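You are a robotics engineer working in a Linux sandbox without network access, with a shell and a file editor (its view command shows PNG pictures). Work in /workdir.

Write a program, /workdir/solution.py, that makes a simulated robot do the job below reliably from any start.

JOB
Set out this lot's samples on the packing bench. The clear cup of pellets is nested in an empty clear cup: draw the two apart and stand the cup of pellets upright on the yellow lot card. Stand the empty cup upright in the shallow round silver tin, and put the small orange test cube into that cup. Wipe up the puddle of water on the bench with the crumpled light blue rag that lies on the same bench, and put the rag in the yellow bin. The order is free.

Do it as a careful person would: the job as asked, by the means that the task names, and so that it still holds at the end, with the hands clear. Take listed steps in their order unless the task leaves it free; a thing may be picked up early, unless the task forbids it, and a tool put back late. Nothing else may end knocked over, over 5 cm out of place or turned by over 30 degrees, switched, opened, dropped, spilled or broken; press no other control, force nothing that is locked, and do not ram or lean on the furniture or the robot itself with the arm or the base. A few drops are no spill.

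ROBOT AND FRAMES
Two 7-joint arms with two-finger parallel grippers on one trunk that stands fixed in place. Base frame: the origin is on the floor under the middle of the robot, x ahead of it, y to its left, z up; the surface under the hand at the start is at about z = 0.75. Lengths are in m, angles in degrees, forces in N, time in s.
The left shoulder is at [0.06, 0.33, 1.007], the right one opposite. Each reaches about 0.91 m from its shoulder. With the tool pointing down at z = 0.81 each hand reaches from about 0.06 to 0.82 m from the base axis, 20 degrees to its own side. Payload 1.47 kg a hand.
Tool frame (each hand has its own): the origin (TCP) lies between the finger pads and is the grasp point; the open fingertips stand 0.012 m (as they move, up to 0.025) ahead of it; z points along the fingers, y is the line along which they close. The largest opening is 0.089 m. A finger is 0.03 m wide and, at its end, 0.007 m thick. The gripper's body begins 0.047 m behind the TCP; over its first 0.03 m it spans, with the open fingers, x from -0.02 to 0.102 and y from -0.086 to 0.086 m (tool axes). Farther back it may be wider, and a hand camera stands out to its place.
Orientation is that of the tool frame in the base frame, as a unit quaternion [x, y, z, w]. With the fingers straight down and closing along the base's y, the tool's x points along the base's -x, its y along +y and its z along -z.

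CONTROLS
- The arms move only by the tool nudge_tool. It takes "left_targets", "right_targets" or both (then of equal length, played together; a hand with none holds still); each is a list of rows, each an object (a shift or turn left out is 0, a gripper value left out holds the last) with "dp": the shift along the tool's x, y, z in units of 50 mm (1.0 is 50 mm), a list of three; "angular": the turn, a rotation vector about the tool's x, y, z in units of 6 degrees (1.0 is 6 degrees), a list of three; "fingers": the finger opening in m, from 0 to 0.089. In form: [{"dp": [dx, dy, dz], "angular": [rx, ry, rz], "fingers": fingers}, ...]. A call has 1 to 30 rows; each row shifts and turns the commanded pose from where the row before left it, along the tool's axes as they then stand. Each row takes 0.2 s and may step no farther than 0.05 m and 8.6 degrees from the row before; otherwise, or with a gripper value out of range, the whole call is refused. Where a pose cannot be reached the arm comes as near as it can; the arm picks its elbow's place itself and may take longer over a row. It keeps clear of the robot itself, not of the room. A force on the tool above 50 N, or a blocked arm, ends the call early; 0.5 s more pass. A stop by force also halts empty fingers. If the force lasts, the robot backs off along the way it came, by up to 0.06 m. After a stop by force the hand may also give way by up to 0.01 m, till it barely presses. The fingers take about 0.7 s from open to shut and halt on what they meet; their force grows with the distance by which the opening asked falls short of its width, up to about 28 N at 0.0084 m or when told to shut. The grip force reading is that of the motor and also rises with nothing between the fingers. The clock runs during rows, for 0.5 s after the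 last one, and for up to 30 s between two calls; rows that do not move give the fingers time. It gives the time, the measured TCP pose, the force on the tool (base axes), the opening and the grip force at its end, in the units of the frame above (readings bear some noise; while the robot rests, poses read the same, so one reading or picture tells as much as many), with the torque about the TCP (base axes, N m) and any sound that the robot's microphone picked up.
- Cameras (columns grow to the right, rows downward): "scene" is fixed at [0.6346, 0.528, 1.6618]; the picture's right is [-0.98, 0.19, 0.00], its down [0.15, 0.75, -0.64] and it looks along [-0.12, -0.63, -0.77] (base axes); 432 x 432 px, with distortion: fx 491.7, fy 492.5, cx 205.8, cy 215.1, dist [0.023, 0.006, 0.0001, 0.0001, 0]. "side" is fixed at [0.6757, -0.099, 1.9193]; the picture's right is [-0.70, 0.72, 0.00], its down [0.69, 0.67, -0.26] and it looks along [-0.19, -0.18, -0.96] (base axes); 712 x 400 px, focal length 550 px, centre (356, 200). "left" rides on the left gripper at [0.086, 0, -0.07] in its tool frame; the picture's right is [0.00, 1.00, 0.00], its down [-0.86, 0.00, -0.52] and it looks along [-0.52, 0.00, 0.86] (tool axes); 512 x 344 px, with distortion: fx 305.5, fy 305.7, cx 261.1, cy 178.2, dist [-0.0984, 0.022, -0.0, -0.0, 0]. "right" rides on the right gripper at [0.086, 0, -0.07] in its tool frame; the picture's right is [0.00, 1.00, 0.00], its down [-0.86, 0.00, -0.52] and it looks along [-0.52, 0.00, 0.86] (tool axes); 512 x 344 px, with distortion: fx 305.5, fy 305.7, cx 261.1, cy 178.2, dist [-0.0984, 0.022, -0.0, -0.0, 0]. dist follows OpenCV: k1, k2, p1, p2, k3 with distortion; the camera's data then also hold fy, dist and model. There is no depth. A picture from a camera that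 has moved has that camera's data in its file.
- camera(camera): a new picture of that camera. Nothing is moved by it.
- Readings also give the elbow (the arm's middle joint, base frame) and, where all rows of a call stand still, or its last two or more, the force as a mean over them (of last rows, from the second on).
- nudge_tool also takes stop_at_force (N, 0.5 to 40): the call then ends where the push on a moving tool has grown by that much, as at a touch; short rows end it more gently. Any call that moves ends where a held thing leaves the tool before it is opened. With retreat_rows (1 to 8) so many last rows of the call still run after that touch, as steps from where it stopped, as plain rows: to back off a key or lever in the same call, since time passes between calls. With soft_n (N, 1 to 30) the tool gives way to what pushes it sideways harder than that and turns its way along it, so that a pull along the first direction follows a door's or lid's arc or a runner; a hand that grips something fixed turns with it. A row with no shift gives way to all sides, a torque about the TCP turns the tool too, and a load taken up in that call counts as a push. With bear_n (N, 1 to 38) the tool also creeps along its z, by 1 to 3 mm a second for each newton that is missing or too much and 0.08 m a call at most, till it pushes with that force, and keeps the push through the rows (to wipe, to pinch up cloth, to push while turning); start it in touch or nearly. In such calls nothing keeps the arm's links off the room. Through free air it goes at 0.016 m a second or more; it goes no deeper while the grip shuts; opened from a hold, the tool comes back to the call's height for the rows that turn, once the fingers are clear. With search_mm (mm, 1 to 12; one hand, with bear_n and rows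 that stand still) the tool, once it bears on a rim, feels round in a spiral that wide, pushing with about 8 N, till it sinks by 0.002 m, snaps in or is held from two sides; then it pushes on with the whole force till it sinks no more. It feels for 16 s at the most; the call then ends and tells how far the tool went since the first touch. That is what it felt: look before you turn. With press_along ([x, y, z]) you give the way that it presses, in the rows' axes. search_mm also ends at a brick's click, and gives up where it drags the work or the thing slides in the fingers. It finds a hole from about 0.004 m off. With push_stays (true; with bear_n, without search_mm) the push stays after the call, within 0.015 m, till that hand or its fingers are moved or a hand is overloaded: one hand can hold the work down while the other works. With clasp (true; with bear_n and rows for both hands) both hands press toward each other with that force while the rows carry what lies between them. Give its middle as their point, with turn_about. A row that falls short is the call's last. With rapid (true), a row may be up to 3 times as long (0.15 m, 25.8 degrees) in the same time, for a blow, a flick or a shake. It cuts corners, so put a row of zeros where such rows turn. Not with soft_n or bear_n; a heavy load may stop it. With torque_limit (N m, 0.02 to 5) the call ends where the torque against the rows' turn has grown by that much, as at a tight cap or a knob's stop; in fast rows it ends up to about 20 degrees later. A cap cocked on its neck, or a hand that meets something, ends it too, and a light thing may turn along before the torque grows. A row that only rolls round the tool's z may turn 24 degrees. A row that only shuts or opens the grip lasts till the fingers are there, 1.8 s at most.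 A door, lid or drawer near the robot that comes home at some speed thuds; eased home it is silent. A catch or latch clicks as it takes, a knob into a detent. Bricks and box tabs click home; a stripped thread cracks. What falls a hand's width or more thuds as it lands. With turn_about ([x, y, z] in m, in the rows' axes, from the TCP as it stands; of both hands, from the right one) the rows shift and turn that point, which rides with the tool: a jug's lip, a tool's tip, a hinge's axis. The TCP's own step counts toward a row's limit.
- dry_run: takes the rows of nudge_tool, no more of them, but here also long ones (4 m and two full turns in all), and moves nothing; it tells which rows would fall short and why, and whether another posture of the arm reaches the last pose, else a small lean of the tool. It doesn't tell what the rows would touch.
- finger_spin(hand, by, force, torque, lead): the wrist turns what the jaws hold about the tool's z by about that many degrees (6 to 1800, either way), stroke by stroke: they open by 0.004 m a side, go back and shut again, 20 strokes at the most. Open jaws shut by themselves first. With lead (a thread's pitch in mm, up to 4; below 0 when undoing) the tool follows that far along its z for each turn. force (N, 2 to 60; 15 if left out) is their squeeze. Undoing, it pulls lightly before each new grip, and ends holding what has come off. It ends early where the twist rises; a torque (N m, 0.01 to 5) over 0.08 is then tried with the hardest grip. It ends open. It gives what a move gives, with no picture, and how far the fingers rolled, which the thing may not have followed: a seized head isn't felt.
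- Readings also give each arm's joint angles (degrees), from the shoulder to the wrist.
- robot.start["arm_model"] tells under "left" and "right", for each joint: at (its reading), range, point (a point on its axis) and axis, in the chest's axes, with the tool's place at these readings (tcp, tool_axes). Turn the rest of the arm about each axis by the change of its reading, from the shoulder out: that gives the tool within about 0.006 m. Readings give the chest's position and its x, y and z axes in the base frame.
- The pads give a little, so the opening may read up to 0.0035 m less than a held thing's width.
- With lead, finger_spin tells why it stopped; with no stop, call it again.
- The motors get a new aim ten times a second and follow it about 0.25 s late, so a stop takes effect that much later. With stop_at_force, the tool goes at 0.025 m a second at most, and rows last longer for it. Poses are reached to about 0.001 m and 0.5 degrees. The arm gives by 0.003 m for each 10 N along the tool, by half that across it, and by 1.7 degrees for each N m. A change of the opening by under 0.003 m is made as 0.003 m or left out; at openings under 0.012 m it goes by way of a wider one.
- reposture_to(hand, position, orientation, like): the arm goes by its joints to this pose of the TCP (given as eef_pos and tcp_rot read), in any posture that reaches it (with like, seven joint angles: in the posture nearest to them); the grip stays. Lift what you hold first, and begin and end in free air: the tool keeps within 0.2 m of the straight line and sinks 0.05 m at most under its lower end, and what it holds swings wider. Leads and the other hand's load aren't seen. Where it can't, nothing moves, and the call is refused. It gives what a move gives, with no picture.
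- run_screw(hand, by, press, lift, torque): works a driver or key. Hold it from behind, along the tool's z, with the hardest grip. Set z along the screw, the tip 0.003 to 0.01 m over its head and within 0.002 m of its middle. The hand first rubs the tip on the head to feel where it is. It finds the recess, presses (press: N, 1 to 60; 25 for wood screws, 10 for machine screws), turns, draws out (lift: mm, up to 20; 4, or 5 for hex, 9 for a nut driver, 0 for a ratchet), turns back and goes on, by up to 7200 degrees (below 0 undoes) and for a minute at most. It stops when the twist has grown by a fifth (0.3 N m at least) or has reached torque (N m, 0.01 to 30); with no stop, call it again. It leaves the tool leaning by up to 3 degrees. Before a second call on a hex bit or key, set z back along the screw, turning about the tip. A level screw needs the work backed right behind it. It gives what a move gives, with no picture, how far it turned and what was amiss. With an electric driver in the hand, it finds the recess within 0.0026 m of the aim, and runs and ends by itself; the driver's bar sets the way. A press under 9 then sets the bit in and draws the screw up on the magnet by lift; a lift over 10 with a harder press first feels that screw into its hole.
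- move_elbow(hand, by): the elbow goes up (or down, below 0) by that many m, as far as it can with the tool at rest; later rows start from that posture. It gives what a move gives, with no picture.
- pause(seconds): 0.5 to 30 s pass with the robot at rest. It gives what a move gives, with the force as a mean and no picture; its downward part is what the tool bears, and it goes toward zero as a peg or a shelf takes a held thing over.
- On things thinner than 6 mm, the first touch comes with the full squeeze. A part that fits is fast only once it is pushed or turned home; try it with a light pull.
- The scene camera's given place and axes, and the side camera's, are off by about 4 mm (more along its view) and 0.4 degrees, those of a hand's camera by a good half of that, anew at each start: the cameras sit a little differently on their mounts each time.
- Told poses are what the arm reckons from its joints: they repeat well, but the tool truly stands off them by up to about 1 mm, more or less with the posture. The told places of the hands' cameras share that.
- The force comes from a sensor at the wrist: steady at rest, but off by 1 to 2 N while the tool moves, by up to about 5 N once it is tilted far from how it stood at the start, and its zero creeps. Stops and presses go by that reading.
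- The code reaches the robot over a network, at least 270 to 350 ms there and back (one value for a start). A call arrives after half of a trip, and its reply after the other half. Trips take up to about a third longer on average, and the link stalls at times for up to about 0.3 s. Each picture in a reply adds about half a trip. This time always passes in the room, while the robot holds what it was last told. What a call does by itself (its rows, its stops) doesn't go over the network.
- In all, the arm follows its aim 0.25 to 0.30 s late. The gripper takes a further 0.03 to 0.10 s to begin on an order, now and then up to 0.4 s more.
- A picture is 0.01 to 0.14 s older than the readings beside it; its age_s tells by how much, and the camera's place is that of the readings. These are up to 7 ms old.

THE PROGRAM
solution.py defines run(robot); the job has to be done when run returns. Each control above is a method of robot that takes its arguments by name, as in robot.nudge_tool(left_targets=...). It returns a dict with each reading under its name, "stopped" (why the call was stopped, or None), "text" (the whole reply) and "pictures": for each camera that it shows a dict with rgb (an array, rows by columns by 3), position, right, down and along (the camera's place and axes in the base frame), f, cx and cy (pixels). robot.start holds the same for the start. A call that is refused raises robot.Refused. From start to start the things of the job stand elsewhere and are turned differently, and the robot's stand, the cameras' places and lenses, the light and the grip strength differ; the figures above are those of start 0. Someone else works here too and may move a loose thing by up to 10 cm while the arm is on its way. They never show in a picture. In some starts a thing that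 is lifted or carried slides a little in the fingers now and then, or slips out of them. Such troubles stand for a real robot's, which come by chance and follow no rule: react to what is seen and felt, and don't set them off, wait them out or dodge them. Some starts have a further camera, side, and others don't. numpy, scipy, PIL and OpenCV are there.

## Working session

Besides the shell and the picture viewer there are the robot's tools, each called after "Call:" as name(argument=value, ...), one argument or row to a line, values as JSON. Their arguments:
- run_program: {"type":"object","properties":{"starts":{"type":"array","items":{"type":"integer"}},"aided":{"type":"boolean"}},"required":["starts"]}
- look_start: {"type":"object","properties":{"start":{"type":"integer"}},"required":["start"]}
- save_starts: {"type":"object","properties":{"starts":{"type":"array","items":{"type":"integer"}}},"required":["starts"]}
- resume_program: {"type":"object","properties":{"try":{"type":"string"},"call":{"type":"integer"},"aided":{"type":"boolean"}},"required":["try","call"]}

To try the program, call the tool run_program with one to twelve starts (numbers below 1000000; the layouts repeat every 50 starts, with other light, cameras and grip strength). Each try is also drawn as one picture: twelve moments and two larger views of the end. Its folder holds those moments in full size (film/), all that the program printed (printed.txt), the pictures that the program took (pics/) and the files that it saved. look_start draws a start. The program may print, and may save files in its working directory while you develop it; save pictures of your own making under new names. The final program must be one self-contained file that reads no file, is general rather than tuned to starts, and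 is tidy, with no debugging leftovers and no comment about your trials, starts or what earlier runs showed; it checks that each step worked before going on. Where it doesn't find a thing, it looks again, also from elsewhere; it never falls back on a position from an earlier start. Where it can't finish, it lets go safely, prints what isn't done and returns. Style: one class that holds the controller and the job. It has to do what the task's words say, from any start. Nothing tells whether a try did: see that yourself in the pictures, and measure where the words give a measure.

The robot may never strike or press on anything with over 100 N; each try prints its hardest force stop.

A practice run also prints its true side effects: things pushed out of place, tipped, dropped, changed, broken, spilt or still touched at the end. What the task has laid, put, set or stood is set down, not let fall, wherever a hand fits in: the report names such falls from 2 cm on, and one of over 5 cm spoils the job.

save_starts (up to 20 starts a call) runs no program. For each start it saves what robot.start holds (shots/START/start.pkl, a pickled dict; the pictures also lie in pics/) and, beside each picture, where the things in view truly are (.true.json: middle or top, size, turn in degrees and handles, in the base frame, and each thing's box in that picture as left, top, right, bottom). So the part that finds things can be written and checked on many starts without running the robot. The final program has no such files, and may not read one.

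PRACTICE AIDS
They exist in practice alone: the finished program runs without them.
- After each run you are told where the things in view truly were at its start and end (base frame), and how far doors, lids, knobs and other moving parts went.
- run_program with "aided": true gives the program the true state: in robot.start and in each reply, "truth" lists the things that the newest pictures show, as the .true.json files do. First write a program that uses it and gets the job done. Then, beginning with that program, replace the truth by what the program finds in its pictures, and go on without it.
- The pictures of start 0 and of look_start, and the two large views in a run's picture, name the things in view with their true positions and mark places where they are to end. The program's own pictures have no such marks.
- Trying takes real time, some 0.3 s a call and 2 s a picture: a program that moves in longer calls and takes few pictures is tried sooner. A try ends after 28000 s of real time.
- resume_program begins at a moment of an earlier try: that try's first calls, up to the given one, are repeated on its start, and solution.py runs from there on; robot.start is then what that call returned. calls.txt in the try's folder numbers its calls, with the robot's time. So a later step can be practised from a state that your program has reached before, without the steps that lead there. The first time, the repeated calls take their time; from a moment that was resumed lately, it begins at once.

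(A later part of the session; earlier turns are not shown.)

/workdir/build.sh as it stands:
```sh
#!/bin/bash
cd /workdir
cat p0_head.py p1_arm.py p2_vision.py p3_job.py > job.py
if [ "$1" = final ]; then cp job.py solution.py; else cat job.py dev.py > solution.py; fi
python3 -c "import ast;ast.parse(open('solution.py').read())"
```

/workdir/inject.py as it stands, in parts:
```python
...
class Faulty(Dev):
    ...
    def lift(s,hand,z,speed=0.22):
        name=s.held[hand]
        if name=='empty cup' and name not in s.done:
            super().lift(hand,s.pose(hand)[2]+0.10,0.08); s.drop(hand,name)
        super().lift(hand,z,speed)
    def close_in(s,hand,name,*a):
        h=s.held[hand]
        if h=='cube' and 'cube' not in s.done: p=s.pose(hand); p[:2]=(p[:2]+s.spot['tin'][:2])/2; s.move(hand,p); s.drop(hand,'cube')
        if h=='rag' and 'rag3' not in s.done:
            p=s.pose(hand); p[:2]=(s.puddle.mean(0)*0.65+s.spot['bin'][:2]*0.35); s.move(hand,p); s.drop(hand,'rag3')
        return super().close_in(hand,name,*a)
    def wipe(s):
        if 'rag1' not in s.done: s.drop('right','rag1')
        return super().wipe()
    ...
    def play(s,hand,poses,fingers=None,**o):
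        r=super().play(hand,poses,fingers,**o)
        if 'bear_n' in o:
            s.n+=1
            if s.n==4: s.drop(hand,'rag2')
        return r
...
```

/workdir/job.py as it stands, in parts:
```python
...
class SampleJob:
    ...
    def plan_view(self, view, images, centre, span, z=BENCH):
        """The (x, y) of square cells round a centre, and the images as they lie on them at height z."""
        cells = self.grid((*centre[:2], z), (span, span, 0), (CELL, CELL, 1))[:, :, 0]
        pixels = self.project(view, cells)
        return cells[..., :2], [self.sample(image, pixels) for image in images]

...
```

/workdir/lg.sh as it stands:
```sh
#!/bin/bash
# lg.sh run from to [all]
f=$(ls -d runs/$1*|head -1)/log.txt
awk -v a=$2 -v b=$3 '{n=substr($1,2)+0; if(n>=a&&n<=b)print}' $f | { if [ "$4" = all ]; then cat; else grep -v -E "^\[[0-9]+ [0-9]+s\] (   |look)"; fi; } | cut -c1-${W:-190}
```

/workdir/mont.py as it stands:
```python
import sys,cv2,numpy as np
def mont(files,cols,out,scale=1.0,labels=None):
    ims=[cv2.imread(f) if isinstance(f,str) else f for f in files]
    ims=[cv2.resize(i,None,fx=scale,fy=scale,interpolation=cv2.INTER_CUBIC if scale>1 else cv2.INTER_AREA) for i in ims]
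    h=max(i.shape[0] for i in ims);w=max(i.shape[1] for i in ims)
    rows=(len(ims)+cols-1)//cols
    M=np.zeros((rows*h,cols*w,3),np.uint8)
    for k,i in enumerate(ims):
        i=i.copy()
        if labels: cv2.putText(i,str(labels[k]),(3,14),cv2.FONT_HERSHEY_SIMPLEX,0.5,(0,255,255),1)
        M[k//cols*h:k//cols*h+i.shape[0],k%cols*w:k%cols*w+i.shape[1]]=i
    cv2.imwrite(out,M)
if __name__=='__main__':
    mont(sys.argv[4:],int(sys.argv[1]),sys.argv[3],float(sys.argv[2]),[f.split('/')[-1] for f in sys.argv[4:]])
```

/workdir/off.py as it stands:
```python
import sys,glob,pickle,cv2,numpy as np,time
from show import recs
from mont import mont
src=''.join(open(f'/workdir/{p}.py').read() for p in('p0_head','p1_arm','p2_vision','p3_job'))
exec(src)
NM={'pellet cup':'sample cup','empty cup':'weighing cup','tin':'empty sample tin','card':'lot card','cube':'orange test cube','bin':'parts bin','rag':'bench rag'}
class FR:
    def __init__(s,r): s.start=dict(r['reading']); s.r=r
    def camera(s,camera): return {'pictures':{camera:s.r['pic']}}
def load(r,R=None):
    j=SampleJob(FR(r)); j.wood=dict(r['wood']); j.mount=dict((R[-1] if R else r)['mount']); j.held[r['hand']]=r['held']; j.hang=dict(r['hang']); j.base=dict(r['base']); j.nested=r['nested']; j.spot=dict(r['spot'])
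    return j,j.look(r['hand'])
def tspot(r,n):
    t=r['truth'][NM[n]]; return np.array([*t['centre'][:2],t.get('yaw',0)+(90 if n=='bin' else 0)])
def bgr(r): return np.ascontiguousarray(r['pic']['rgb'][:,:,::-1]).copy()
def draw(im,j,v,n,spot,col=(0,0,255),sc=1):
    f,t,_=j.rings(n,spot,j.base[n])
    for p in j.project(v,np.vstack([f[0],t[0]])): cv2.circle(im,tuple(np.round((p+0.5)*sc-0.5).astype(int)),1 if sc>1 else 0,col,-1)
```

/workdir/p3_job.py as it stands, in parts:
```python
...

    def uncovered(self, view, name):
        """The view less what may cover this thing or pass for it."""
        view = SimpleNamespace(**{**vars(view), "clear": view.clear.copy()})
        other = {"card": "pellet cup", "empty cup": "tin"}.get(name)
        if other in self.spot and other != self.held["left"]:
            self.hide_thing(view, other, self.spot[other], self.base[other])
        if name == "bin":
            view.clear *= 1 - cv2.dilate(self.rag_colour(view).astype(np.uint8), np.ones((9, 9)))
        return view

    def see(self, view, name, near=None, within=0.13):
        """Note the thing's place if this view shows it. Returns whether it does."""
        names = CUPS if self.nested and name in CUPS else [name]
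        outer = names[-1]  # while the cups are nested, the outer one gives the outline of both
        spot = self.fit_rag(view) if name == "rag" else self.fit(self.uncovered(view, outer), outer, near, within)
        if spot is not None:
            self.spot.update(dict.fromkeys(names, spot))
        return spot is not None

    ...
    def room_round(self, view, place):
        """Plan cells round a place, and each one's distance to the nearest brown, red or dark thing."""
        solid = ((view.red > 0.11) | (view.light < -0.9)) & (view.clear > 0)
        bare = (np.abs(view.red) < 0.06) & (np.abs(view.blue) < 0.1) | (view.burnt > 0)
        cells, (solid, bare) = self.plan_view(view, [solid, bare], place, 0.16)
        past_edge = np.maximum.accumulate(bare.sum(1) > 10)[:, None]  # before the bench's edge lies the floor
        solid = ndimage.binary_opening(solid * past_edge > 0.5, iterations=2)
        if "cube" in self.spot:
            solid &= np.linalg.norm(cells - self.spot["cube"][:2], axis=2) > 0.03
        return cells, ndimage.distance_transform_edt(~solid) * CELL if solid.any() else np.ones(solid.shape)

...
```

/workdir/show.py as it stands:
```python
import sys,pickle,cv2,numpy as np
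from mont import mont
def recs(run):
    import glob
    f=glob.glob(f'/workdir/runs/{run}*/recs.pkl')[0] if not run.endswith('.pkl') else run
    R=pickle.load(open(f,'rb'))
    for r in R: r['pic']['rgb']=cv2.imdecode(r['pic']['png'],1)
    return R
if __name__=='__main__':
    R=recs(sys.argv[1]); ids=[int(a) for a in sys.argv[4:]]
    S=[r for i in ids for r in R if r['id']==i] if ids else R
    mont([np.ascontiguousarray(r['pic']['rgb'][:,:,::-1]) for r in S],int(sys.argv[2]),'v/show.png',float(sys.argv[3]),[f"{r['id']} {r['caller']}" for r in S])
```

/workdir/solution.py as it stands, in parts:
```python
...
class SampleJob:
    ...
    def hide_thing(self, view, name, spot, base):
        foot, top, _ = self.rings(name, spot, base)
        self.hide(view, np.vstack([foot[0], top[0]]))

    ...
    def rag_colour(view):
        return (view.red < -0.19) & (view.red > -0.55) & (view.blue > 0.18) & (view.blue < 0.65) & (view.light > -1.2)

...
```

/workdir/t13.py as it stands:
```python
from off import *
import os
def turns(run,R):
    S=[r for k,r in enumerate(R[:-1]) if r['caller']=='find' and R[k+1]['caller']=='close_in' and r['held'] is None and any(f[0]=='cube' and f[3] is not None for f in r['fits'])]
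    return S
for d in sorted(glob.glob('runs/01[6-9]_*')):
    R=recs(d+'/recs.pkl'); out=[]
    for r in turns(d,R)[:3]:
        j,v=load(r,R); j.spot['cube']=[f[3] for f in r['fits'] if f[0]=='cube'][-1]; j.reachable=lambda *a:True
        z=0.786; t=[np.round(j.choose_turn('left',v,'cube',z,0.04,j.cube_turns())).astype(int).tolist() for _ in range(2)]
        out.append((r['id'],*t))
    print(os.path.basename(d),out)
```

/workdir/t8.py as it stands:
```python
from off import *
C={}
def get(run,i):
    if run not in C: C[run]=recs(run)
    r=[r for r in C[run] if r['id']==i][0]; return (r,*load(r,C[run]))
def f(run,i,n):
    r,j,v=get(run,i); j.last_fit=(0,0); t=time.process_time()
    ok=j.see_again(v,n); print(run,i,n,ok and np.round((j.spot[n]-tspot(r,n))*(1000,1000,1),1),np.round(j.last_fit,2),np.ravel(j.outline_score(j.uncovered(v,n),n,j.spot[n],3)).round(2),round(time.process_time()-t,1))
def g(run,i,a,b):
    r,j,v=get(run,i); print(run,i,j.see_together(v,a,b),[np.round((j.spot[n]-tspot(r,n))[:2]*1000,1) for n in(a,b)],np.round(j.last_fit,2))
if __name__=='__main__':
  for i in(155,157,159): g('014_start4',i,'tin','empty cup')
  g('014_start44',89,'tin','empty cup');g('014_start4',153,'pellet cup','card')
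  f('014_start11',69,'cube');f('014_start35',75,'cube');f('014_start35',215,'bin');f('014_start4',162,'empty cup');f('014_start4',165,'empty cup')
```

```bash
cd /workdir && sed -i 's/self.spot\["cube"\]\[:2\], axis=2) > 0.03/self.spot["cube"][:2], axis=2) > 0.022/' p3_job.py && sed -i "s/range(2)\]/range(3)]/" t13.py && python3 t13.py | grep -v "\[(.*, \[[-0-9]*, 0\], \[[-0-9]*, 0\], \[[-0-9]*, [0-9]*\])\]$"; python3 t13.py | tail -1
```

```text
016_start11 [(67, [213, 12], [189, 0], [9, 0])]
016_start49 [(64, [-42, 30], [126, 0], [-42, 22])]
016_start52 [(75, [2, 0], [272, 22], [2, 0])]
017_start25 [(63, [-6, 0], [-6, 12], [84, 0])]
017_start28 [(63, [12, 12], [12, 0], [192, 0])]
017_start30 [(63, [176, 0], [-4, 0], [86, 12]), (79, [80, 12], [80, 22], [92, 0])]
019_start33 [(81, [26, 0], [116, 0], [206, 0]), (96, [22, 0], [112, 0], [202, 0]), (114, [286, 30], [286, 22], [286, 30])]
019_start37 [(83, [39, 0], [129, 0], [219, 0]), (102, [261, 0], [-9, 30], [81, 0]), (114, [260, 0], [-10, 30], [80, 0])]
019_start37 [(83, [39, 0], [129, 0], [219, 0]), (102, [261, 0], [-9, 30], [81, 0]), (114, [260, 0], [-10, 30], [80, 0])]
```

```bash
cd /workdir && cat > t14.py <<'E'
from t8 import *
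ims=[]
for run,i in (('016_start49',64),('019_start37',102),('019_start33',114),('016_start11',67),('017_start28',63)):
    r,j,v=get(run,i); j.spot['cube']=[f[3] for f in r['fits'] if f[0]=='cube'][-1]
    cells,room=j.room_round(v,j.spot['cube'][:2])
    _,ch=j.plan_view(v,[bgr(r)[...,k] for k in range(3)],j.spot['cube'],0.16); im=np.dstack(ch).astype(np.uint8)
    m=(room==0).astype(np.uint8); e=(cv2.dilate(m,np.ones((3,3)))-m)>0; im[e]=(255,0,0)
    ims.append(cv2.resize(im[::-1,::-1],None,fx=1.9,fy=1.9))
cv2.imwrite('v/show.png',np.hstack(ims))
E
python3 t14.py
```

```text
(no output)
```

View /workdir/v/show.png

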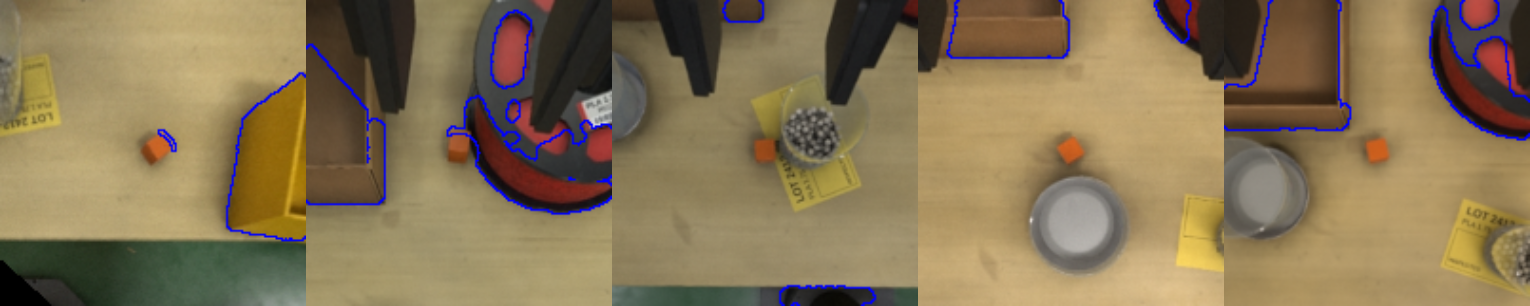

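```bash
cd /workdir && python3 - <<'E'
s=open('p3_job.py').read()
s=s.replace('''        if "cube" in self.spot:
            solid &= np.linalg.norm(cells - self.spot["cube"][:2], axis=2) > 0.022
''','')
s=s.replace('''        solid = ((view.red > 0.11) | (view.light < -0.9)) & (view.clear > 0)
''','''        solid = ((view.red > 0.11) | (view.light < -0.9)) & (self.without(view, "cube").clear > 0)
''')
a=s.index("    def uncovered("); b=s.index("    def see(self")
s=s[:a]+'''    def without(self, view, name):
        """A copy of the view in which this thing, if it stands at a noted place, is marked as unseen."""
        view = SimpleNamespace(**{**vars(view), "clear": view.clear.copy()})
        if name in self.spot and name != self.held["left"]:
            self.hide_thing(view, name, self.spot[name], self.base[name])
        return view

    def uncovered(self, view, name):
        """The view less what may cover this thing or pass for it."""
        view = self.without(view, {"card": "pellet cup", "empty cup": "tin"}.get(name))
        if name == "bin":
            view.clear *= 1 - cv2.dilate(self.rag_colour(view).astype(np.uint8), np.ones((9, 9)))
        return view

'''+s[b:]
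open('p3_job.py','w').write(s)
s=open('inject.py').read()
s=s.replace("if name=='empty cup' and","if False and").replace("if h=='rag' and","if False and").replace("if 'rag1' not in s.done","if False").replace("if s.n==4","if False")
open('inject.py','w').write(s)
E
python3 t13.py | grep -E "start(49|11|28|33|37|30) "; ./build.sh && cat inject.py >> solution.py
```

```text
016_start11 [(67, [213, 12], [189, 0], [9, 0])]
016_start49 [(64, [36, 0], [126, 0], [216, 0])]
017_start28 [(63, [12, 12], [12, 0], [192, 0])]
017_start30 [(63, [176, 0], [-4, 0], [86, 12]), (79, [80, 12], [80, 22], [92, 0])]
018_start33 [(87, [25, 0], [115, 0], [205, 0]), (104, [30, 0], [120, 0], [210, 0]), (115, [34, 0], [124, 0], [214, 0])]
019_start33 [(81, [26, 0], [116, 0], [206, 0]), (96, [22, 0], [112, 0], [202, 0]), (114, [286, 30], [286, 22], [286, 30])]
019_start37 [(83, [39, 0], [129, 0], [219, 0]), (102, [261, 12], [81, 0], [261, 0]), (114, [260, 0], [80, 0], [260, 12])]
```

Call:
run_program(
  starts=[33,37,11,28,38],
  aided=true,
)

```text
start 33: the program ran to its end; ended at 379 s after 183 calls; force stops 0; side effects: none; picture: runs/020_start33/film.png
truly, at the start (base frame, m): sample cup middle [0.4, -0.08, 0.799], turned -90.0 degrees; lot card middle [0.392, 0.18, 0.75], turned 22.0 degrees; weighing cup middle [0.4, -0.08, 0.79], turned -90.0 degrees; empty sample tin middle [0.432, 0.387, 0.761], turned 39.0 degrees; orange test cube middle [0.276, 0.1, 0.76], turned -154.0 degrees; bench rag middle [0.748, -0.479, 0.759], its own corners [[0.711, -0.428, 0.751], [0.692, -0.504, 0.751], [0.793, -0.516, 0.751], [0.804, -0.476, 0.752]], 33% lying open; parts bin middle [0.362, -0.234, 0.787], turned -84.0 degrees; desiccant sachet middle [0.55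, -0.2, 0.753]; desiccant sachet middle [0.55, -0.13, 0.753]; desiccant sachet middle [0.64, -0.2, 0.753]
truly, at the end (base frame, m): sample cup middle [0.394, 0.176, 0.796], turned -61.0 degrees; lot card middle [0.392, 0.18, 0.75], turned 22.0 degrees; weighing cup middle [0.432, 0.386, 0.794], turned -30.0 degrees; empty sample tin middle [0.432, 0.387, 0.761], turned 39.0 degrees; orange test cube middle [0.431, 0.386, 0.768], turned -78.0 degrees; bench rag middle [0.367, -0.23, 0.766], its own corners [[0.357, -0.227, 0.76], [0.338, -0.254, 0.754], [0.397, -0.216, 0.754], [0.398, -0.198, 0.754]], 27% lying open; parts bin middle [0.362, -0.233, 0.787], turned -84.0 degrees; desiccant carton middle [0.45, -0.655, 0.842], turned -93.0 degrees; code scanner scan button middle [0.55, 0.54, 0.829], slid to -0.0 (shut 0.0, open 0.005); mailer box middle [0.625, 0.33, 0.783], turned -90.0 degrees
truly, parts that move: mailer box lid turns from 0 (shut) to 150 (open) degrees: 115 at the start, 110 to 115 on the way, 115 at the end; mailer box tuck flap turns from 90 (shut) to 0 (open) degrees: -0 at the start, -0 to -0 on the way, -0 at the end; code scanner scan button slides from 0 (shut) to 5 (open) mm: -0 at the start, -0 to -0 on the way, -0 at the end; code scanner power switch turns from 0 (shut) to 50 (open) degrees: 50 at the start, 50 to 50 on the way, 50 at the end; mailer box lid turns from 0 (shut) to 150 (open) degrees: 110 at the start, 110 to 110 on the way, 110 at the end; mailer box lid turns from 0 (shut) to 150 (open) degrees: 110.3 at the start, 110.3 to 110.3 on the way, 110.3 at the end
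INJECT cube 75
[77 141s] SETBACK injected slip
Done: stand the cup of pellets on the card.
Done: stand the empty cup in the tin.
Done: put the cube into the empty cup.
Done: wipe up the puddle.
Done: put the rag in the bin.

start 37: the program ran to its end; ended at 382 s after 186 calls; force stops 0; side effects: none; picture: runs/020_start37/film.png
truly, at the start (base frame, m): sample cup middle [0.45, -0.13, 0.799], turned -90.0 degrees; lot card middle [0.385, 0.15, 0.75], turned -153.0 degrees; weighing cup middle [0.45, -0.13, 0.79], turned -90.0 degrees; empty sample tin middle [0.376, 0.305, 0.761], turned -83.0 degrees; orange test cube middle [0.467, -0.042, 0.76], turned 129.0 degrees; bench rag middle [0.798, -0.529, 0.759], its own corners [[0.761, -0.478, 0.751], [0.742, -0.554, 0.751], [0.844, -0.566, 0.751], [0.854, -0.526, 0.752]], 33% lying open; parts bin middle [0.484, -0.251, 0.787], turned -105.0 degrees; desiccant sachet middle [0.6, -0.25, 0.753]; desiccant carton middle [0.5, -0.705, 0.842], turned -93.0 degrees; desiccant sachet middle [0.6, -0.18, 0.753]; bagged spool middle [0.66, -0.01, 0.781], turned -70.0 degrees; desiccant sachet middle [0.69, -0.25, 0.753]; desiccant sachet middle [0.69, -0.18, 0.753]
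truly, at the end (base frame, m): sample cup middle [0.386, 0.15, 0.796], turned -135.0 degrees; lot card middle [0.385, 0.15, 0.75], turned -153.0 degrees; weighing cup middle [0.377, 0.303, 0.794], turned -120.0 degrees; empty sample tin middle [0.376, 0.305, 0.761], turned -83.0 degrees; orange test cube middle [0.378, 0.302, 0.768], turned 15.0 degrees; bench rag middle [0.491, -0.239, 0.767], its own corners [[0.474, -0.204, 0.769], [0.483, -0.223, 0.754], [0.522, -0.282, 0.765], [0.509, -0.209, 0.758]], 31% lying open; parts bin middle [0.484, -0.25, 0.787], turned -105.0 degrees; desiccant carton middle [0.5, -0.705, 0.842], turned -93.0 degrees
truly, parts that move: code scanner power switch turns from 0 (shut) to 50 (open) degrees: 50 at the start, 50 to 50 on the way, 50 at the end; mailer box lid turns from 0 (shut) to 150 (open) degrees: 115 at the start, 110 to 115 on the way, 110 at the end; code scanner scan button slides from 0 (shut) to 5 (open) mm: -0 at the start, -0 to -0 on the way, -0 at the end; mailer box tuck flap turns from 90 (shut) to 0 (open) degrees: -0 at the start, -0 to -0 on the way, -0 at the end; mailer box lid turns from 0 (shut) to 150 (open) degrees: 110.3 at the start, 110.3 to 110.3 on the way, 110.3 at the end; mailer box lid turns from 0 (shut) to 150 (open) degrees: 110 at the start, 110 to 110 on the way, 110 at the end
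INJECT cube 79
[81 158s] SETBACK injected slip
Done: stand the cup of pellets on the card.
Done: stand the empty cup in the tin.
Done: put the cube into the empty cup.
Done: wipe up the puddle.
Done: put the rag in the bin.

start 11: the program ran to its end; ended at 1008 s after 444 calls; force stops 0; side effects: none; picture: runs/020_start11/film.png
truly, at the start (base frame, m): sample cup middle [0.4, -0.08, 0.799], turned -90.0 degrees; lot card middle [0.329, 0.045, 0.75], turned 82.0 degrees; weighing cup middle [0.4, -0.08, 0.79], turned -90.0 degrees; empty sample tin middle [0.345, 0.217, 0.761], turned -180.0 degrees; orange test cube middle [0.419, 0.223, 0.76], turned 122.0 degrees; bench rag middle [0.748, -0.479, 0.759], its own corners [[0.711, -0.428, 0.751], [0.692, -0.504, 0.751], [0.793, -0.516, 0.751], [0.804, -0.476, 0.752]], 33% lying open; parts bin middle [0.298, -0.246, 0.787], turned -138.0 degrees; desiccant carton middle [0.45, -0.655, 0.842], turned -93.0 degrees; desiccant sachet middle [0.55, -0.2, 0.753]; desiccant sachet middle [0.55, -0.13, 0.753]; desiccant sachet middle [0.64, -0.2, 0.753]
truly, at the end (base frame, m): sample cup middle [0.329, 0.044, 0.796], turned -75.0 degrees; lot card middle [0.329, 0.045, 0.75], turned 82.0 degrees; weighing cup middle [0.346, 0.217, 0.794], turned -64.0 degrees; empty sample tin middle [0.345, 0.217, 0.761], turned -180.0 degrees; orange test cube middle [0.349, 0.217, 0.768], turned 79.0 degrees; bench rag middle [0.299, -0.253, 0.767], its own corners [[0.285, -0.232, 0.773], [0.265, -0.232, 0.754], [0.312, -0.305, 0.754], [0.357, -0.255, 0.754]], 30% lying open; parts bin middle [0.298, -0.246, 0.787], turned -138.0 degrees; desiccant carton middle [0.45, -0.655, 0.842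], turned -93.0 degrees; code scanner scan button middle [0.55, 0.54, 0.829], slid to -0.0 (shut 0.0, open 0.005); mailer box middle [0.625, 0.33, 0.783], turned -90.0 degrees
truly, parts that move: code scanner scan button slides from 0 (shut) to 5 (open) mm: -0 at the start, -0 to -0 on the way, -0 at the end; mailer box lid turns from 0 (shut) to 150 (open) degrees: 115 at the start, 110 to 115 on the way, 115 at the end; mailer box tuck flap turns from 90 (shut) to 0 (open) degrees: -0 at the start, -0 to -0 on the way, -0 at the end; mailer box lid turns from 0 (shut) to 150 (open) degrees: 110 at the start, 110 to 110 on the way, 110 at the end; mailer box lid turns from 0 (shut) to 150 (open) degrees: 110.3 at the start, 110.3 to 110.3 on the way, 110.3 at the end
INJECT cube 78
[80 148s] SETBACK injected slip
[122 252s] SETBACK the cube cannot be made out from close by
[159 336s] SETBACK the cube cannot be made out from close by
[192 413s] SETBACK the cube cannot be made out from close by
[225 491s] SETBACK the cube cannot be made out from close by
[334 746s] SETBACK the cube cannot be made out from close by
[369 829s] SETBACK the cube cannot be made out from close by
[402 904s] SETBACK the cube cannot be made out from close by
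Done: stand the cup of pellets on the card.
Done: stand the empty cup in the tin.
Done: put the cube into the empty cup.
Done: wipe up the puddle.
Done: put the rag in the bin.

start 28: the program ran to its end; ended at 342 s after 176 calls; force stops 0; side effects: none; picture: runs/020_start28/film.png
truly, at the start (base frame, m): sample cup middle [0.4, -0.08, 0.799], turned -90.0 degrees; lot card middle [0.391, 0.057, 0.75], turned -109.0 degrees; weighing cup middle [0.4, -0.08, 0.79], turned -90.0 degrees; empty sample tin middle [0.451, 0.31, 0.761], turned 83.0 degrees; orange test cube middle [0.495, 0.196, 0.76], turned -168.0 degrees; bench rag middle [0.748, -0.479, 0.759], its own corners [[0.711, -0.428, 0.751], [0.692, -0.504, 0.751], [0.793, -0.516, 0.751], [0.804, -0.476, 0.752]], 33% lying open; parts bin middle [0.302, -0.248, 0.787], turned 165.0 degrees; bagged spool middle [0.61, 0.04, 0.781], turned -70.0 degrees; desiccant sachet middle [0.55, -0.2, 0.753]; desiccant sachet middle [0.55, -0.13, 0.753]
truly, at the end (base frame, m): sample cup middle [0.39, 0.056, 0.796], turned -75.0 degrees; lot card middle [0.391, 0.057, 0.75], turned -109.0 degrees; weighing cup middle [0.451, 0.31, 0.794], turned -30.0 degrees; empty sample tin middle [0.451, 0.31, 0.761], turned 83.0 degrees; orange test cube middle [0.434, 0.306, 0.768], turned 111.0 degrees; bench rag middle [0.295, -0.252, 0.77], its own corners [[0.319, -0.212, 0.754], [0.291, -0.223, 0.754], [0.273, -0.292, 0.754], [0.316, -0.294, 0.754]], 33% lying open; parts bin middle [0.3, -0.247, 0.787], turned 165.0 degrees; desiccant carton middle [0.45, -0.655, 0.842], turned -93.0 degrees; code scanner scan button middle [0.55, 0.54, 0.829], slid to -0.0 (shut 0.0, open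 0.005); mailer box middle [0.625, 0.33, 0.783], turned -90.0 degrees
truly, parts that move: code scanner scan button slides from 0 (shut) to 5 (open) mm: -0 at the start, -0 to -0 on the way, -0 at the end; mailer box lid turns from 0 (shut) to 150 (open) degrees: 115 at the start, 110 to 115 on the way, 115 at the end; mailer box tuck flap turns from 90 (shut) to 0 (open) degrees: -0 at the start, -0 to -0 on the way, -0 at the end; code scanner power switch turns from 0 (shut) to 50 (open) degrees: 50 at the start, 50 to 50 on the way, 50 at the end; mailer box lid turns from 0 (shut) to 150 (open) degrees: 110 at the start, 110 to 110 on the way, 110 at the end; mailer box lid turns from 0 (shut) to 150 (open) degrees: 110.3 at the start, 110.3 to 110.3 on the way, 110.3 at the end
INJECT cube 73
[75 128s] SETBACK injected slip
Done: stand the cup of pellets on the card.
Done: stand the empty cup in the tin.
Done: put the cube into the empty cup.
Done: wipe up the puddle.
Done: put the rag in the bin.

start 38: the program ran to its end; ended at 369 s after 179 calls; force stops 0; side effects: none; picture: runs/020_start38/film.png
truly, at the start (base frame, m): sample cup middle [0.4, -0.08, 0.799], turned -90.0 degrees; lot card middle [0.31, 0.07, 0.75], turned -23.0 degrees; weighing cup middle [0.4, -0.08, 0.79], turned -90.0 degrees; empty sample tin middle [0.352, 0.276, 0.761], turned 118.0 degrees; orange test cube middle [0.335, 0.179, 0.76], turned 1.0 degrees; bench rag middle [0.748, -0.479, 0.759], its own corners [[0.711, -0.428, 0.751], [0.692, -0.504, 0.751], [0.793, -0.516, 0.751], [0.804, -0.476, 0.752]], 33% lying open; parts bin middle [0.382, -0.232, 0.787], turned -40.0 degrees; bagged spool middle [0.61, 0.04, 0.781], turned -70.0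 degrees
truly, at the end (base frame, m): sample cup middle [0.311, 0.069, 0.796], turned -75.0 degrees; lot card middle [0.31, 0.07, 0.75], turned -23.0 degrees; weighing cup middle [0.353, 0.277, 0.794], turned -45.0 degrees; empty sample tin middle [0.352, 0.276, 0.761], turned 118.0 degrees; orange test cube middle [0.35, 0.276, 0.768], turned 13.0 degrees; bench rag middle [0.373, -0.232, 0.768], its own corners [[0.401, -0.216, 0.754], [0.378, -0.21, 0.756], [0.362, -0.271, 0.754], [0.384, -0.27, 0.754]], 35% lying open; parts bin middle [0.383, -0.233, 0.787], turned -40.0 degrees; desiccant carton middle [0.45, -0.655, 0.842], turned -93.0 degrees; code scanner scan button middle [0.55, 0.54, 0.829], slid to -0.0 (shut 0.0, open 0.005); mailer box middle [0.625, 0.33, 0.783], turned -90.0 degrees
truly, parts that move: code scanner scan button slides from 0 (shut) to 5 (open) mm: -0 at the start, -0 to -0 on the way, -0 at the end; mailer box lid turns from 0 (shut) to 150 (open) degrees: 115 at the start, 110 to 115 on the way, 115 at the end; mailer box tuck flap turns from 90 (shut) to 0 (open) degrees: -0 at the start, -0 to -0 on the way, -0 at the end; mailer box lid turns from 0 (shut) to 150 (open) degrees: 110 at the start, 110 to 110 on the way, 110 at the end; mailer box lid turns from 0 (shut) to 150 (open) degrees: 110.3 at the start, 110.3 to 110.3 on the way, 110.3 at the end
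INJECT cube 75
[77 140s] SETBACK injected slip
Done: stand the cup of pellets on the card.
Done: stand the empty cup in the tin.
Done: put the cube into the empty cup.
Done: wipe up the puddle.
Done: put the rag in the bin.
```

```bash
cd /workdir && grep "turn cube" runs/020_*/log.txt | sed -E 's/runs.020_(start[0-9]+).log.txt:\[([0-9]+) .*cube/\1 \2/' | tr '\n' ' ' | cut -c1-900; echo; ./lg.sh 020_start11 80 122 | cut -c1-120; python3 - <<'E'
from show import *
R=[r for r in recs('020_start11') if 81<=r['id']<=122][:8]
mont([np.ascontiguousarray(r['pic']['rgb'][:,:,::-1]) for r in R],4,'v/show.png',0.75,[f"{r['id']} {r['caller']}" for r in R])
print(R[-1]['truth']['orange test cube'])
E
```

```text
start11 68 [190.   0.] start11 89 [187.  30.] start11 100 [183.  12.] start11 109 [183.  22.] start11 118 [183.  12.] start11 130 [168.  30.] start11 139 [0. 0.] start11 146 [168.  22.] start11 155 [246.  30.] start11 165 [0. 0.] start11 172 [90. 30.] start11 179 [168.  22.] start11 188 [246.  22.] start11 198 [168.  30.] start11 207 [90. 22.] start11 214 [ 0. 12.] start11 221 [246.  30.] start11 303 [168.  22.] start11 312 [168.  30.] start11 321 [180.  12.] start11 330 [168.  30.] start11 340 [168.  22.] start11 349 [0. 0.] start11 356 [180.  12.] start11 365 [246.  30.] start11 375 [168.  22.] start11 384 [-12.   0.] start11 391 [90. 30.] start11 398 [168.  30.] start11 408 [246.  22.] start11 421 [213.   0.] start28 65 [13. 12.] start28 83 [71. 12.] start33 66 [25.  0.] start33 85 [284.  30.] start37 70 [39.  0.] start37 89 [124.   0.] start38 66 [271.   0.] start38 86 [49.  0.] 

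[80 148s] SETBACK injected slip
[86 163s] see cube in 86 NO  [0.51 0.97] cpu 0.1
[86 163s] see cube in 86 NO  [0.51 0.97] cpu 0.9
[88 166s] see cube in 88 [0.3867 0.2183 6.8   ] err [ 3.7 -1.7] yaw 4 [0.71 1.  ] cpu 0.1
[89 166s] turn cube [187.  30.]
[93 178s] see cube in 93 NO  [0 0] cpu 0.0
[97 189s] see cube in 97 NO  [0.51 0.95] cpu 0.1
[97 189s] see cube in 97 NO  [0.51 0.95] cpu 1.0
[99 192s] see cube in 99 [0.3977 0.2193 2.6   ] err [14.7 -0.7] yaw -0 [0.74 1.  ] cpu 0.1
[100 192s] turn cube [183.  12.]
[104 204s] see cube in 104 NO  [0.48 0.92] cpu 0.2
[108 215s] see cube in 108 NO  [0.49 0.99] cpu 0.1
[108 215s] see cube in 108 NO  [0.51 0.94] cpu 0.9
[109 215s] turn cube [183.  22.]
[113 228s] see cube in 113 NO  [0.01 0.  ] cpu 0.1
[117 239s] see cube in 117 NO  [0.49 0.98] cpu 0.1
[117 239s] see cube in 117 NO  [0.51 0.96] cpu 0.9
[118 239s] turn cube [183.  12.]
[122 252s] see cube in 122 NO  [0.48 0.92] cpu 0.2
[122 252s] SETBACK the cube cannot be made out from close by
{'name': 'orange test cube', 'centre': [0.383, 0.22, 0.844], 'size': [0.02, 0.02, 0.02], 'yaw': 93.0, 'tilt': 5, 'foot_top_z': [0.833, 0.855]}
```

View /workdir/v/show.png

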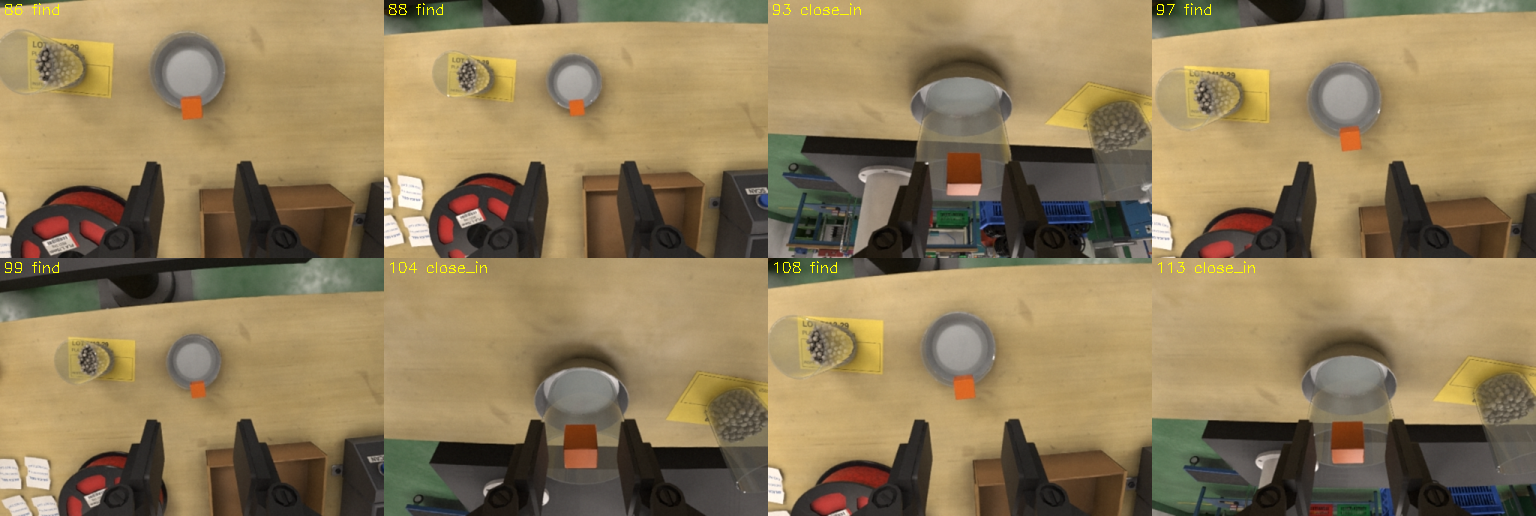

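```bash
cd /workdir && ./build.sh && wc -l p*.py job.py solution.py && cat build.sh && cat p0_head.py p1_arm.py
```

```text
    76 p0_head.py
   126 p1_arm.py
   260 p2_vision.py
   470 p3_job.py
    11 pick.py
   932 job.py
   982 solution.py
  2857 total
#!/bin/bash
cd /workdir
cat p0_head.py p1_arm.py p2_vision.py p3_job.py > job.py
if [ "$1" = final ]; then cp job.py solution.py; else cat job.py dev.py > solution.py; fi
python3 -c "import ast;ast.parse(open('solution.py').read())"
"""Set out a lot's samples on the packing bench and wipe up a puddle.

The left hand parts the cups, stands them on the card and in the tin and puts
the cube in the empty cup. The right hand wipes and bins the rag. Everything is
found in the hand cameras' pictures, and found again just before it is touched.

A pose is (x, y, z, yaw, pitch): the TCP in the base frame, in m, and the turn
of the downward tool in degrees. At yaw 0 the camera looks along the base's x;
a positive pitch swings the fingers away from the camera.
"""
from collections import namedtuple
from types import SimpleNamespace

import cv2
import numpy as np
from scipy import ndimage
from scipy.spatial.transform import Rotation

BENCH = 0.75
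SHOULDER = {"left": np.array([0.06, 0.33]), "right": np.array([0.06, -0.33])}
SIDE = {"left": 1, "right": -1}
OPEN = 0.089
CELL = 0.002  # side of a cell in a plan view of the bench

# Half sizes in m. A round thing has a radius at its foot and one at its top, a
# box has a half length and a half width.
Shape = namedtuple("Shape", "round a b height")
SHAPES = {
    "pellet cup": Shape(True, 0.0285, 0.0338, 0.090),
    "empty cup": Shape(True, 0.032, 0.0395, 0.080),
    "tin": Shape(True, 0.0415, 0.046, 0.023),
    "card": Shape(False, 0.0635, 0.038, 0.001),
    "cube": Shape(False, 0.010, 0.010, 0.020),
    "bin": Shape(False, 0.060, 0.050, 0.075),
}
CUPS = ("pellet cup", "empty cup")
FLOOR = 0.004  # thickness of the tin's and the empty cup's bottom
WIDE = {"pellet cup": OPEN, "empty cup": OPEN, "cube": 0.04, "rag": 0.065}  # opening that clears a thing
HOLD_DEPTH = {"pellet cup": 0.012, "empty cup": 0.022, "cube": 0.009}  # fingertips below the thing's top
SQUEEZE = 0.009  # how far the opening asked lies under its width
CLOTH = 0.0008  # the least opening of shut fingers with cloth between them

# Where each hand looks when it searches the bench.
LOOKOUTS = {
    "left": [(0.35, 0.30), (0.35, -0.02), (0.36, 0.52), (0.50, 0.12), (0.25, 0.12), (0.30, -0.18)],
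    "right": [(0.38, -0.24), (0.66, -0.42), (0.62, -0.20), (0.35, -0.02), (0.40, -0.42)],
}
PARKED = {"left": (0.36, 0.36, 1.10, 25, 0), "right": (0.38, -0.44, 1.12, -25, 0)}

Step = namedtuple("Step", "task hand work check")


class Setback(Exception):
    """A step did not work out and may be tried again."""


class SampleJob:
    """Controls the robot and does the job."""

    def __init__(self, robot):
        self.robot = robot
        self.reading = robot.start
        self.aim = {hand: self.measured(hand) for hand in SIDE}
        self.mount = {hand: np.zeros(3) for hand in SIDE}  # camera shifts in the tool frames
        self.wood = {}  # the bench's colour in each hand camera
        self.held = dict.fromkeys(SIDE)
        self.taken_at = {}  # the pose at which each hand took what it holds
        self.spot = {}  # (x, y, yaw) of each thing as last seen
        self.base = dict.fromkeys(SHAPES, BENCH)  # height of each thing's foot
        self.base["pellet cup"] += FLOOR
        self.hang = {}  # how far a held thing's foot is below the TCP
        self.nested = True
        self.tried = []  # the poses from which the present step has gone at things
        self.puddle = None  # plan cells of the water as first seen
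        self.wet = []  # patches of it that were left after the last wipe

    # ----------------------------------------------------------------- arms

    def measured(self, hand):
        return (np.array(self.reading[hand + "_eef_pos"]),
                Rotation.from_quat(self.reading[hand + "_tcp_rot"]))

    @staticmethod
    def attitude(yaw, pitch):
        return Rotation.from_euler("ZY", [yaw, 180 - pitch], degrees=True)

    @staticmethod
    def bearing(hand, point):
        """Direction in degrees and distance of a point from the hand's shoulder, seen from above."""
        x, y = np.asarray(point[:2]) - SHOULDER[hand]
        return np.degrees(np.arctan2(y, x)), np.hypot(x, y)

    def easy_yaw(self, hand, point):
        """The yaw nearest to facing away from the shoulder that the wrist allows with room to spare."""
        return self.bearing(hand, point)[0] + SIDE[hand] * 15

    def pose(self, hand):
        """The commanded pose, its yaw counted the way the wrist has turned."""
        position, rotation = self.aim[hand]
        x_axis, y_axis, z_axis = rotation.as_matrix().T
        wrist = self.bearing(hand, position)[0] + SIDE[hand] * (self.reading[hand + "_joint angles"][6] + 165)
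        yaw = wrist + (np.degrees(np.arctan2(-y_axis[0], y_axis[1])) - wrist + 180) % 360 - 180
        return np.array([*position, yaw, np.degrees(np.arctan2(-x_axis[2], -z_axis[2]))])

    def rows(self, hand, poses):
        """The rows that lead the hand through these poses, and the aim that they leave."""
        position, rotation = self.aim[hand]
        rows = []
        for pose in poses:
            turned = self.attitude(*pose[3:])
            rows.append({"dp": (rotation.inv().apply(pose[:3] - position) / 0.05).tolist(),
                         "angular": ((rotation.inv() * turned).as_rotvec(degrees=True) / 6).tolist()})
            position, rotation = pose[:3], turned
        return rows, (position, rotation)

    def play(self, hand, poses, fingers=None, **options):
        """Run one row per pose. Returns whether a touch that was asked for ended them."""
        rows, aim = self.rows(hand, poses)
        if fingers is not None:
            rows[0]["fingers"] = float(fingers)
        self.reading = self.robot.nudge_tool(**{hand + "_targets": rows}, **options)
        position, rotation = self.measured(hand)
        stopped = self.reading["stopped"]
        miss = np.linalg.norm(position - aim[0])
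        on_aim = not stopped and miss < 0.002 and (rotation.inv() * aim[1]).magnitude() < 0.02
        self.aim[hand] = aim if on_aim else (position, rotation)
        if stopped and "as much as was asked" not in stopped:
            raise Setback(stopped)
        if not stopped and miss > 0.02:
            raise Setback(f"the {hand} arm does not reach far enough")
        return bool(stopped)

    def move(self, hand, goal, speed=0.22, **options):
        """Go straight to a pose, easing in and out, at no more than this speed in m/s."""
        start, goal = self.pose(hand), np.array(goal, float)
        way = goal - start
        count = max(np.linalg.norm(way[:3]) / (0.2 * speed), np.linalg.norm(way[3:]) / 7.5)
        count = max(1, int(np.ceil(count * np.pi / 2)))
        if count > 30:
            return (self.move(hand, start + way / 2, speed, **options)
                    or self.move(hand, goal, speed, **options))
        shares = (1 - np.cos(np.pi * np.arange(1, count + 1) / count)) / 2
        return self.play(hand, start + shares[:, None] * way, **options)

    def lift(self, hand, z, speed=0.22):
        """Go straight up to at least this height."""
        pose = self.pose(hand)
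        if pose[2] < z - 0.002:
            pose[2] = z
            self.move(hand, pose, speed)

    def travel(self, hand, goal, speed=0.22, **options):
        """Go to a pose by a way that passes over everything that stands on the bench."""
        goal = np.array(goal, float)
        level = BENCH + (0.205 if self.held[hand] in ("pellet cup", "empty cup", "rag") else 0.15)
        self.lift(hand, level, speed)
        self.move(hand, [*goal[:2], max(goal[2], level), *goal[3:]], speed, **options)
        if goal[2] < level:
            self.move(hand, goal, speed)

    def settle(self, hand, place):
        """Go level to a nearby (x, y), taking out what the arm falls short by."""
        for _ in range(2):
            error = place[:2] - self.measured(hand)[0][:2]
            if np.linalg.norm(error) < 0.0012:
                return
            self.move(hand, self.pose(hand) + (*error, 0, 0, 0), 0.05)

    def lower(self, hand, z, force, speed=0.02):
        """Go straight down to this height at most. Returns whether the hand touched something."""
        start = self.pose(hand)
        goal = np.array([*start[:2], z, *start[3:]])
        count = int(np.clip(np.ceil(abs(start[2] - z) / (0.2 * speed)), 1, 30))
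        return self.play(hand, np.linspace(start, goal, count + 1)[1:], stop_at_force=force)

    def grip(self, hand, opening):
        """Ask for a finger opening and return the one that was reached."""
        self.reading = self.robot.nudge_tool(**{hand + "_targets": [{"fingers": float(opening)}, {}]})
        return self.reading[hand + "_gripper_width"]

    def reachable(self, hand, goal):
        poses = np.linspace(self.pose(hand), goal, 13)[1:]
        return "short" not in self.robot.dry_run(**{hand + "_targets": self.rows(hand, poses)[0]})["text"]

    @staticmethod
    def fingertip(opening):
        """How far the fingertips stand ahead of the TCP; their links swing forward as they close."""
        return np.sqrt(0.055 ** 2 - (opening / 2 - 0.009) ** 2) - 0.030

    def finger_points(self, opening):
        """Corner points of both fingers in the tool frame."""
        tip, pad = self.fingertip(opening), opening / 2
        profile = [(0, 0), (0.007, 0), (0.013, 0.012), (0.017, 0.046), (0.045, 0.07), (0, 0.07)]
        return np.array([[(x, side * (pad + out), tip - back) for out, back in profile for x in (-0.015, 0.015)]
                         for side in (-1, 1)])

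    def hand_points(self, opening):
        """Points on the outside of fingers, gripper body and camera in the tool frame."""
        body = [(x, y, -0.048) for x in (-0.027, 0.027) for y in (-0.053, -0.026, 0, 0.026, 0.053)]
        fittings = [(x, y, z) for x, z in ((0.107, -0.078), (0.086, -0.063), (-0.06, -0.08)) for y in (-0.017, 0.017)]
        return np.vstack([*self.finger_points(opening), body, fittings])
```

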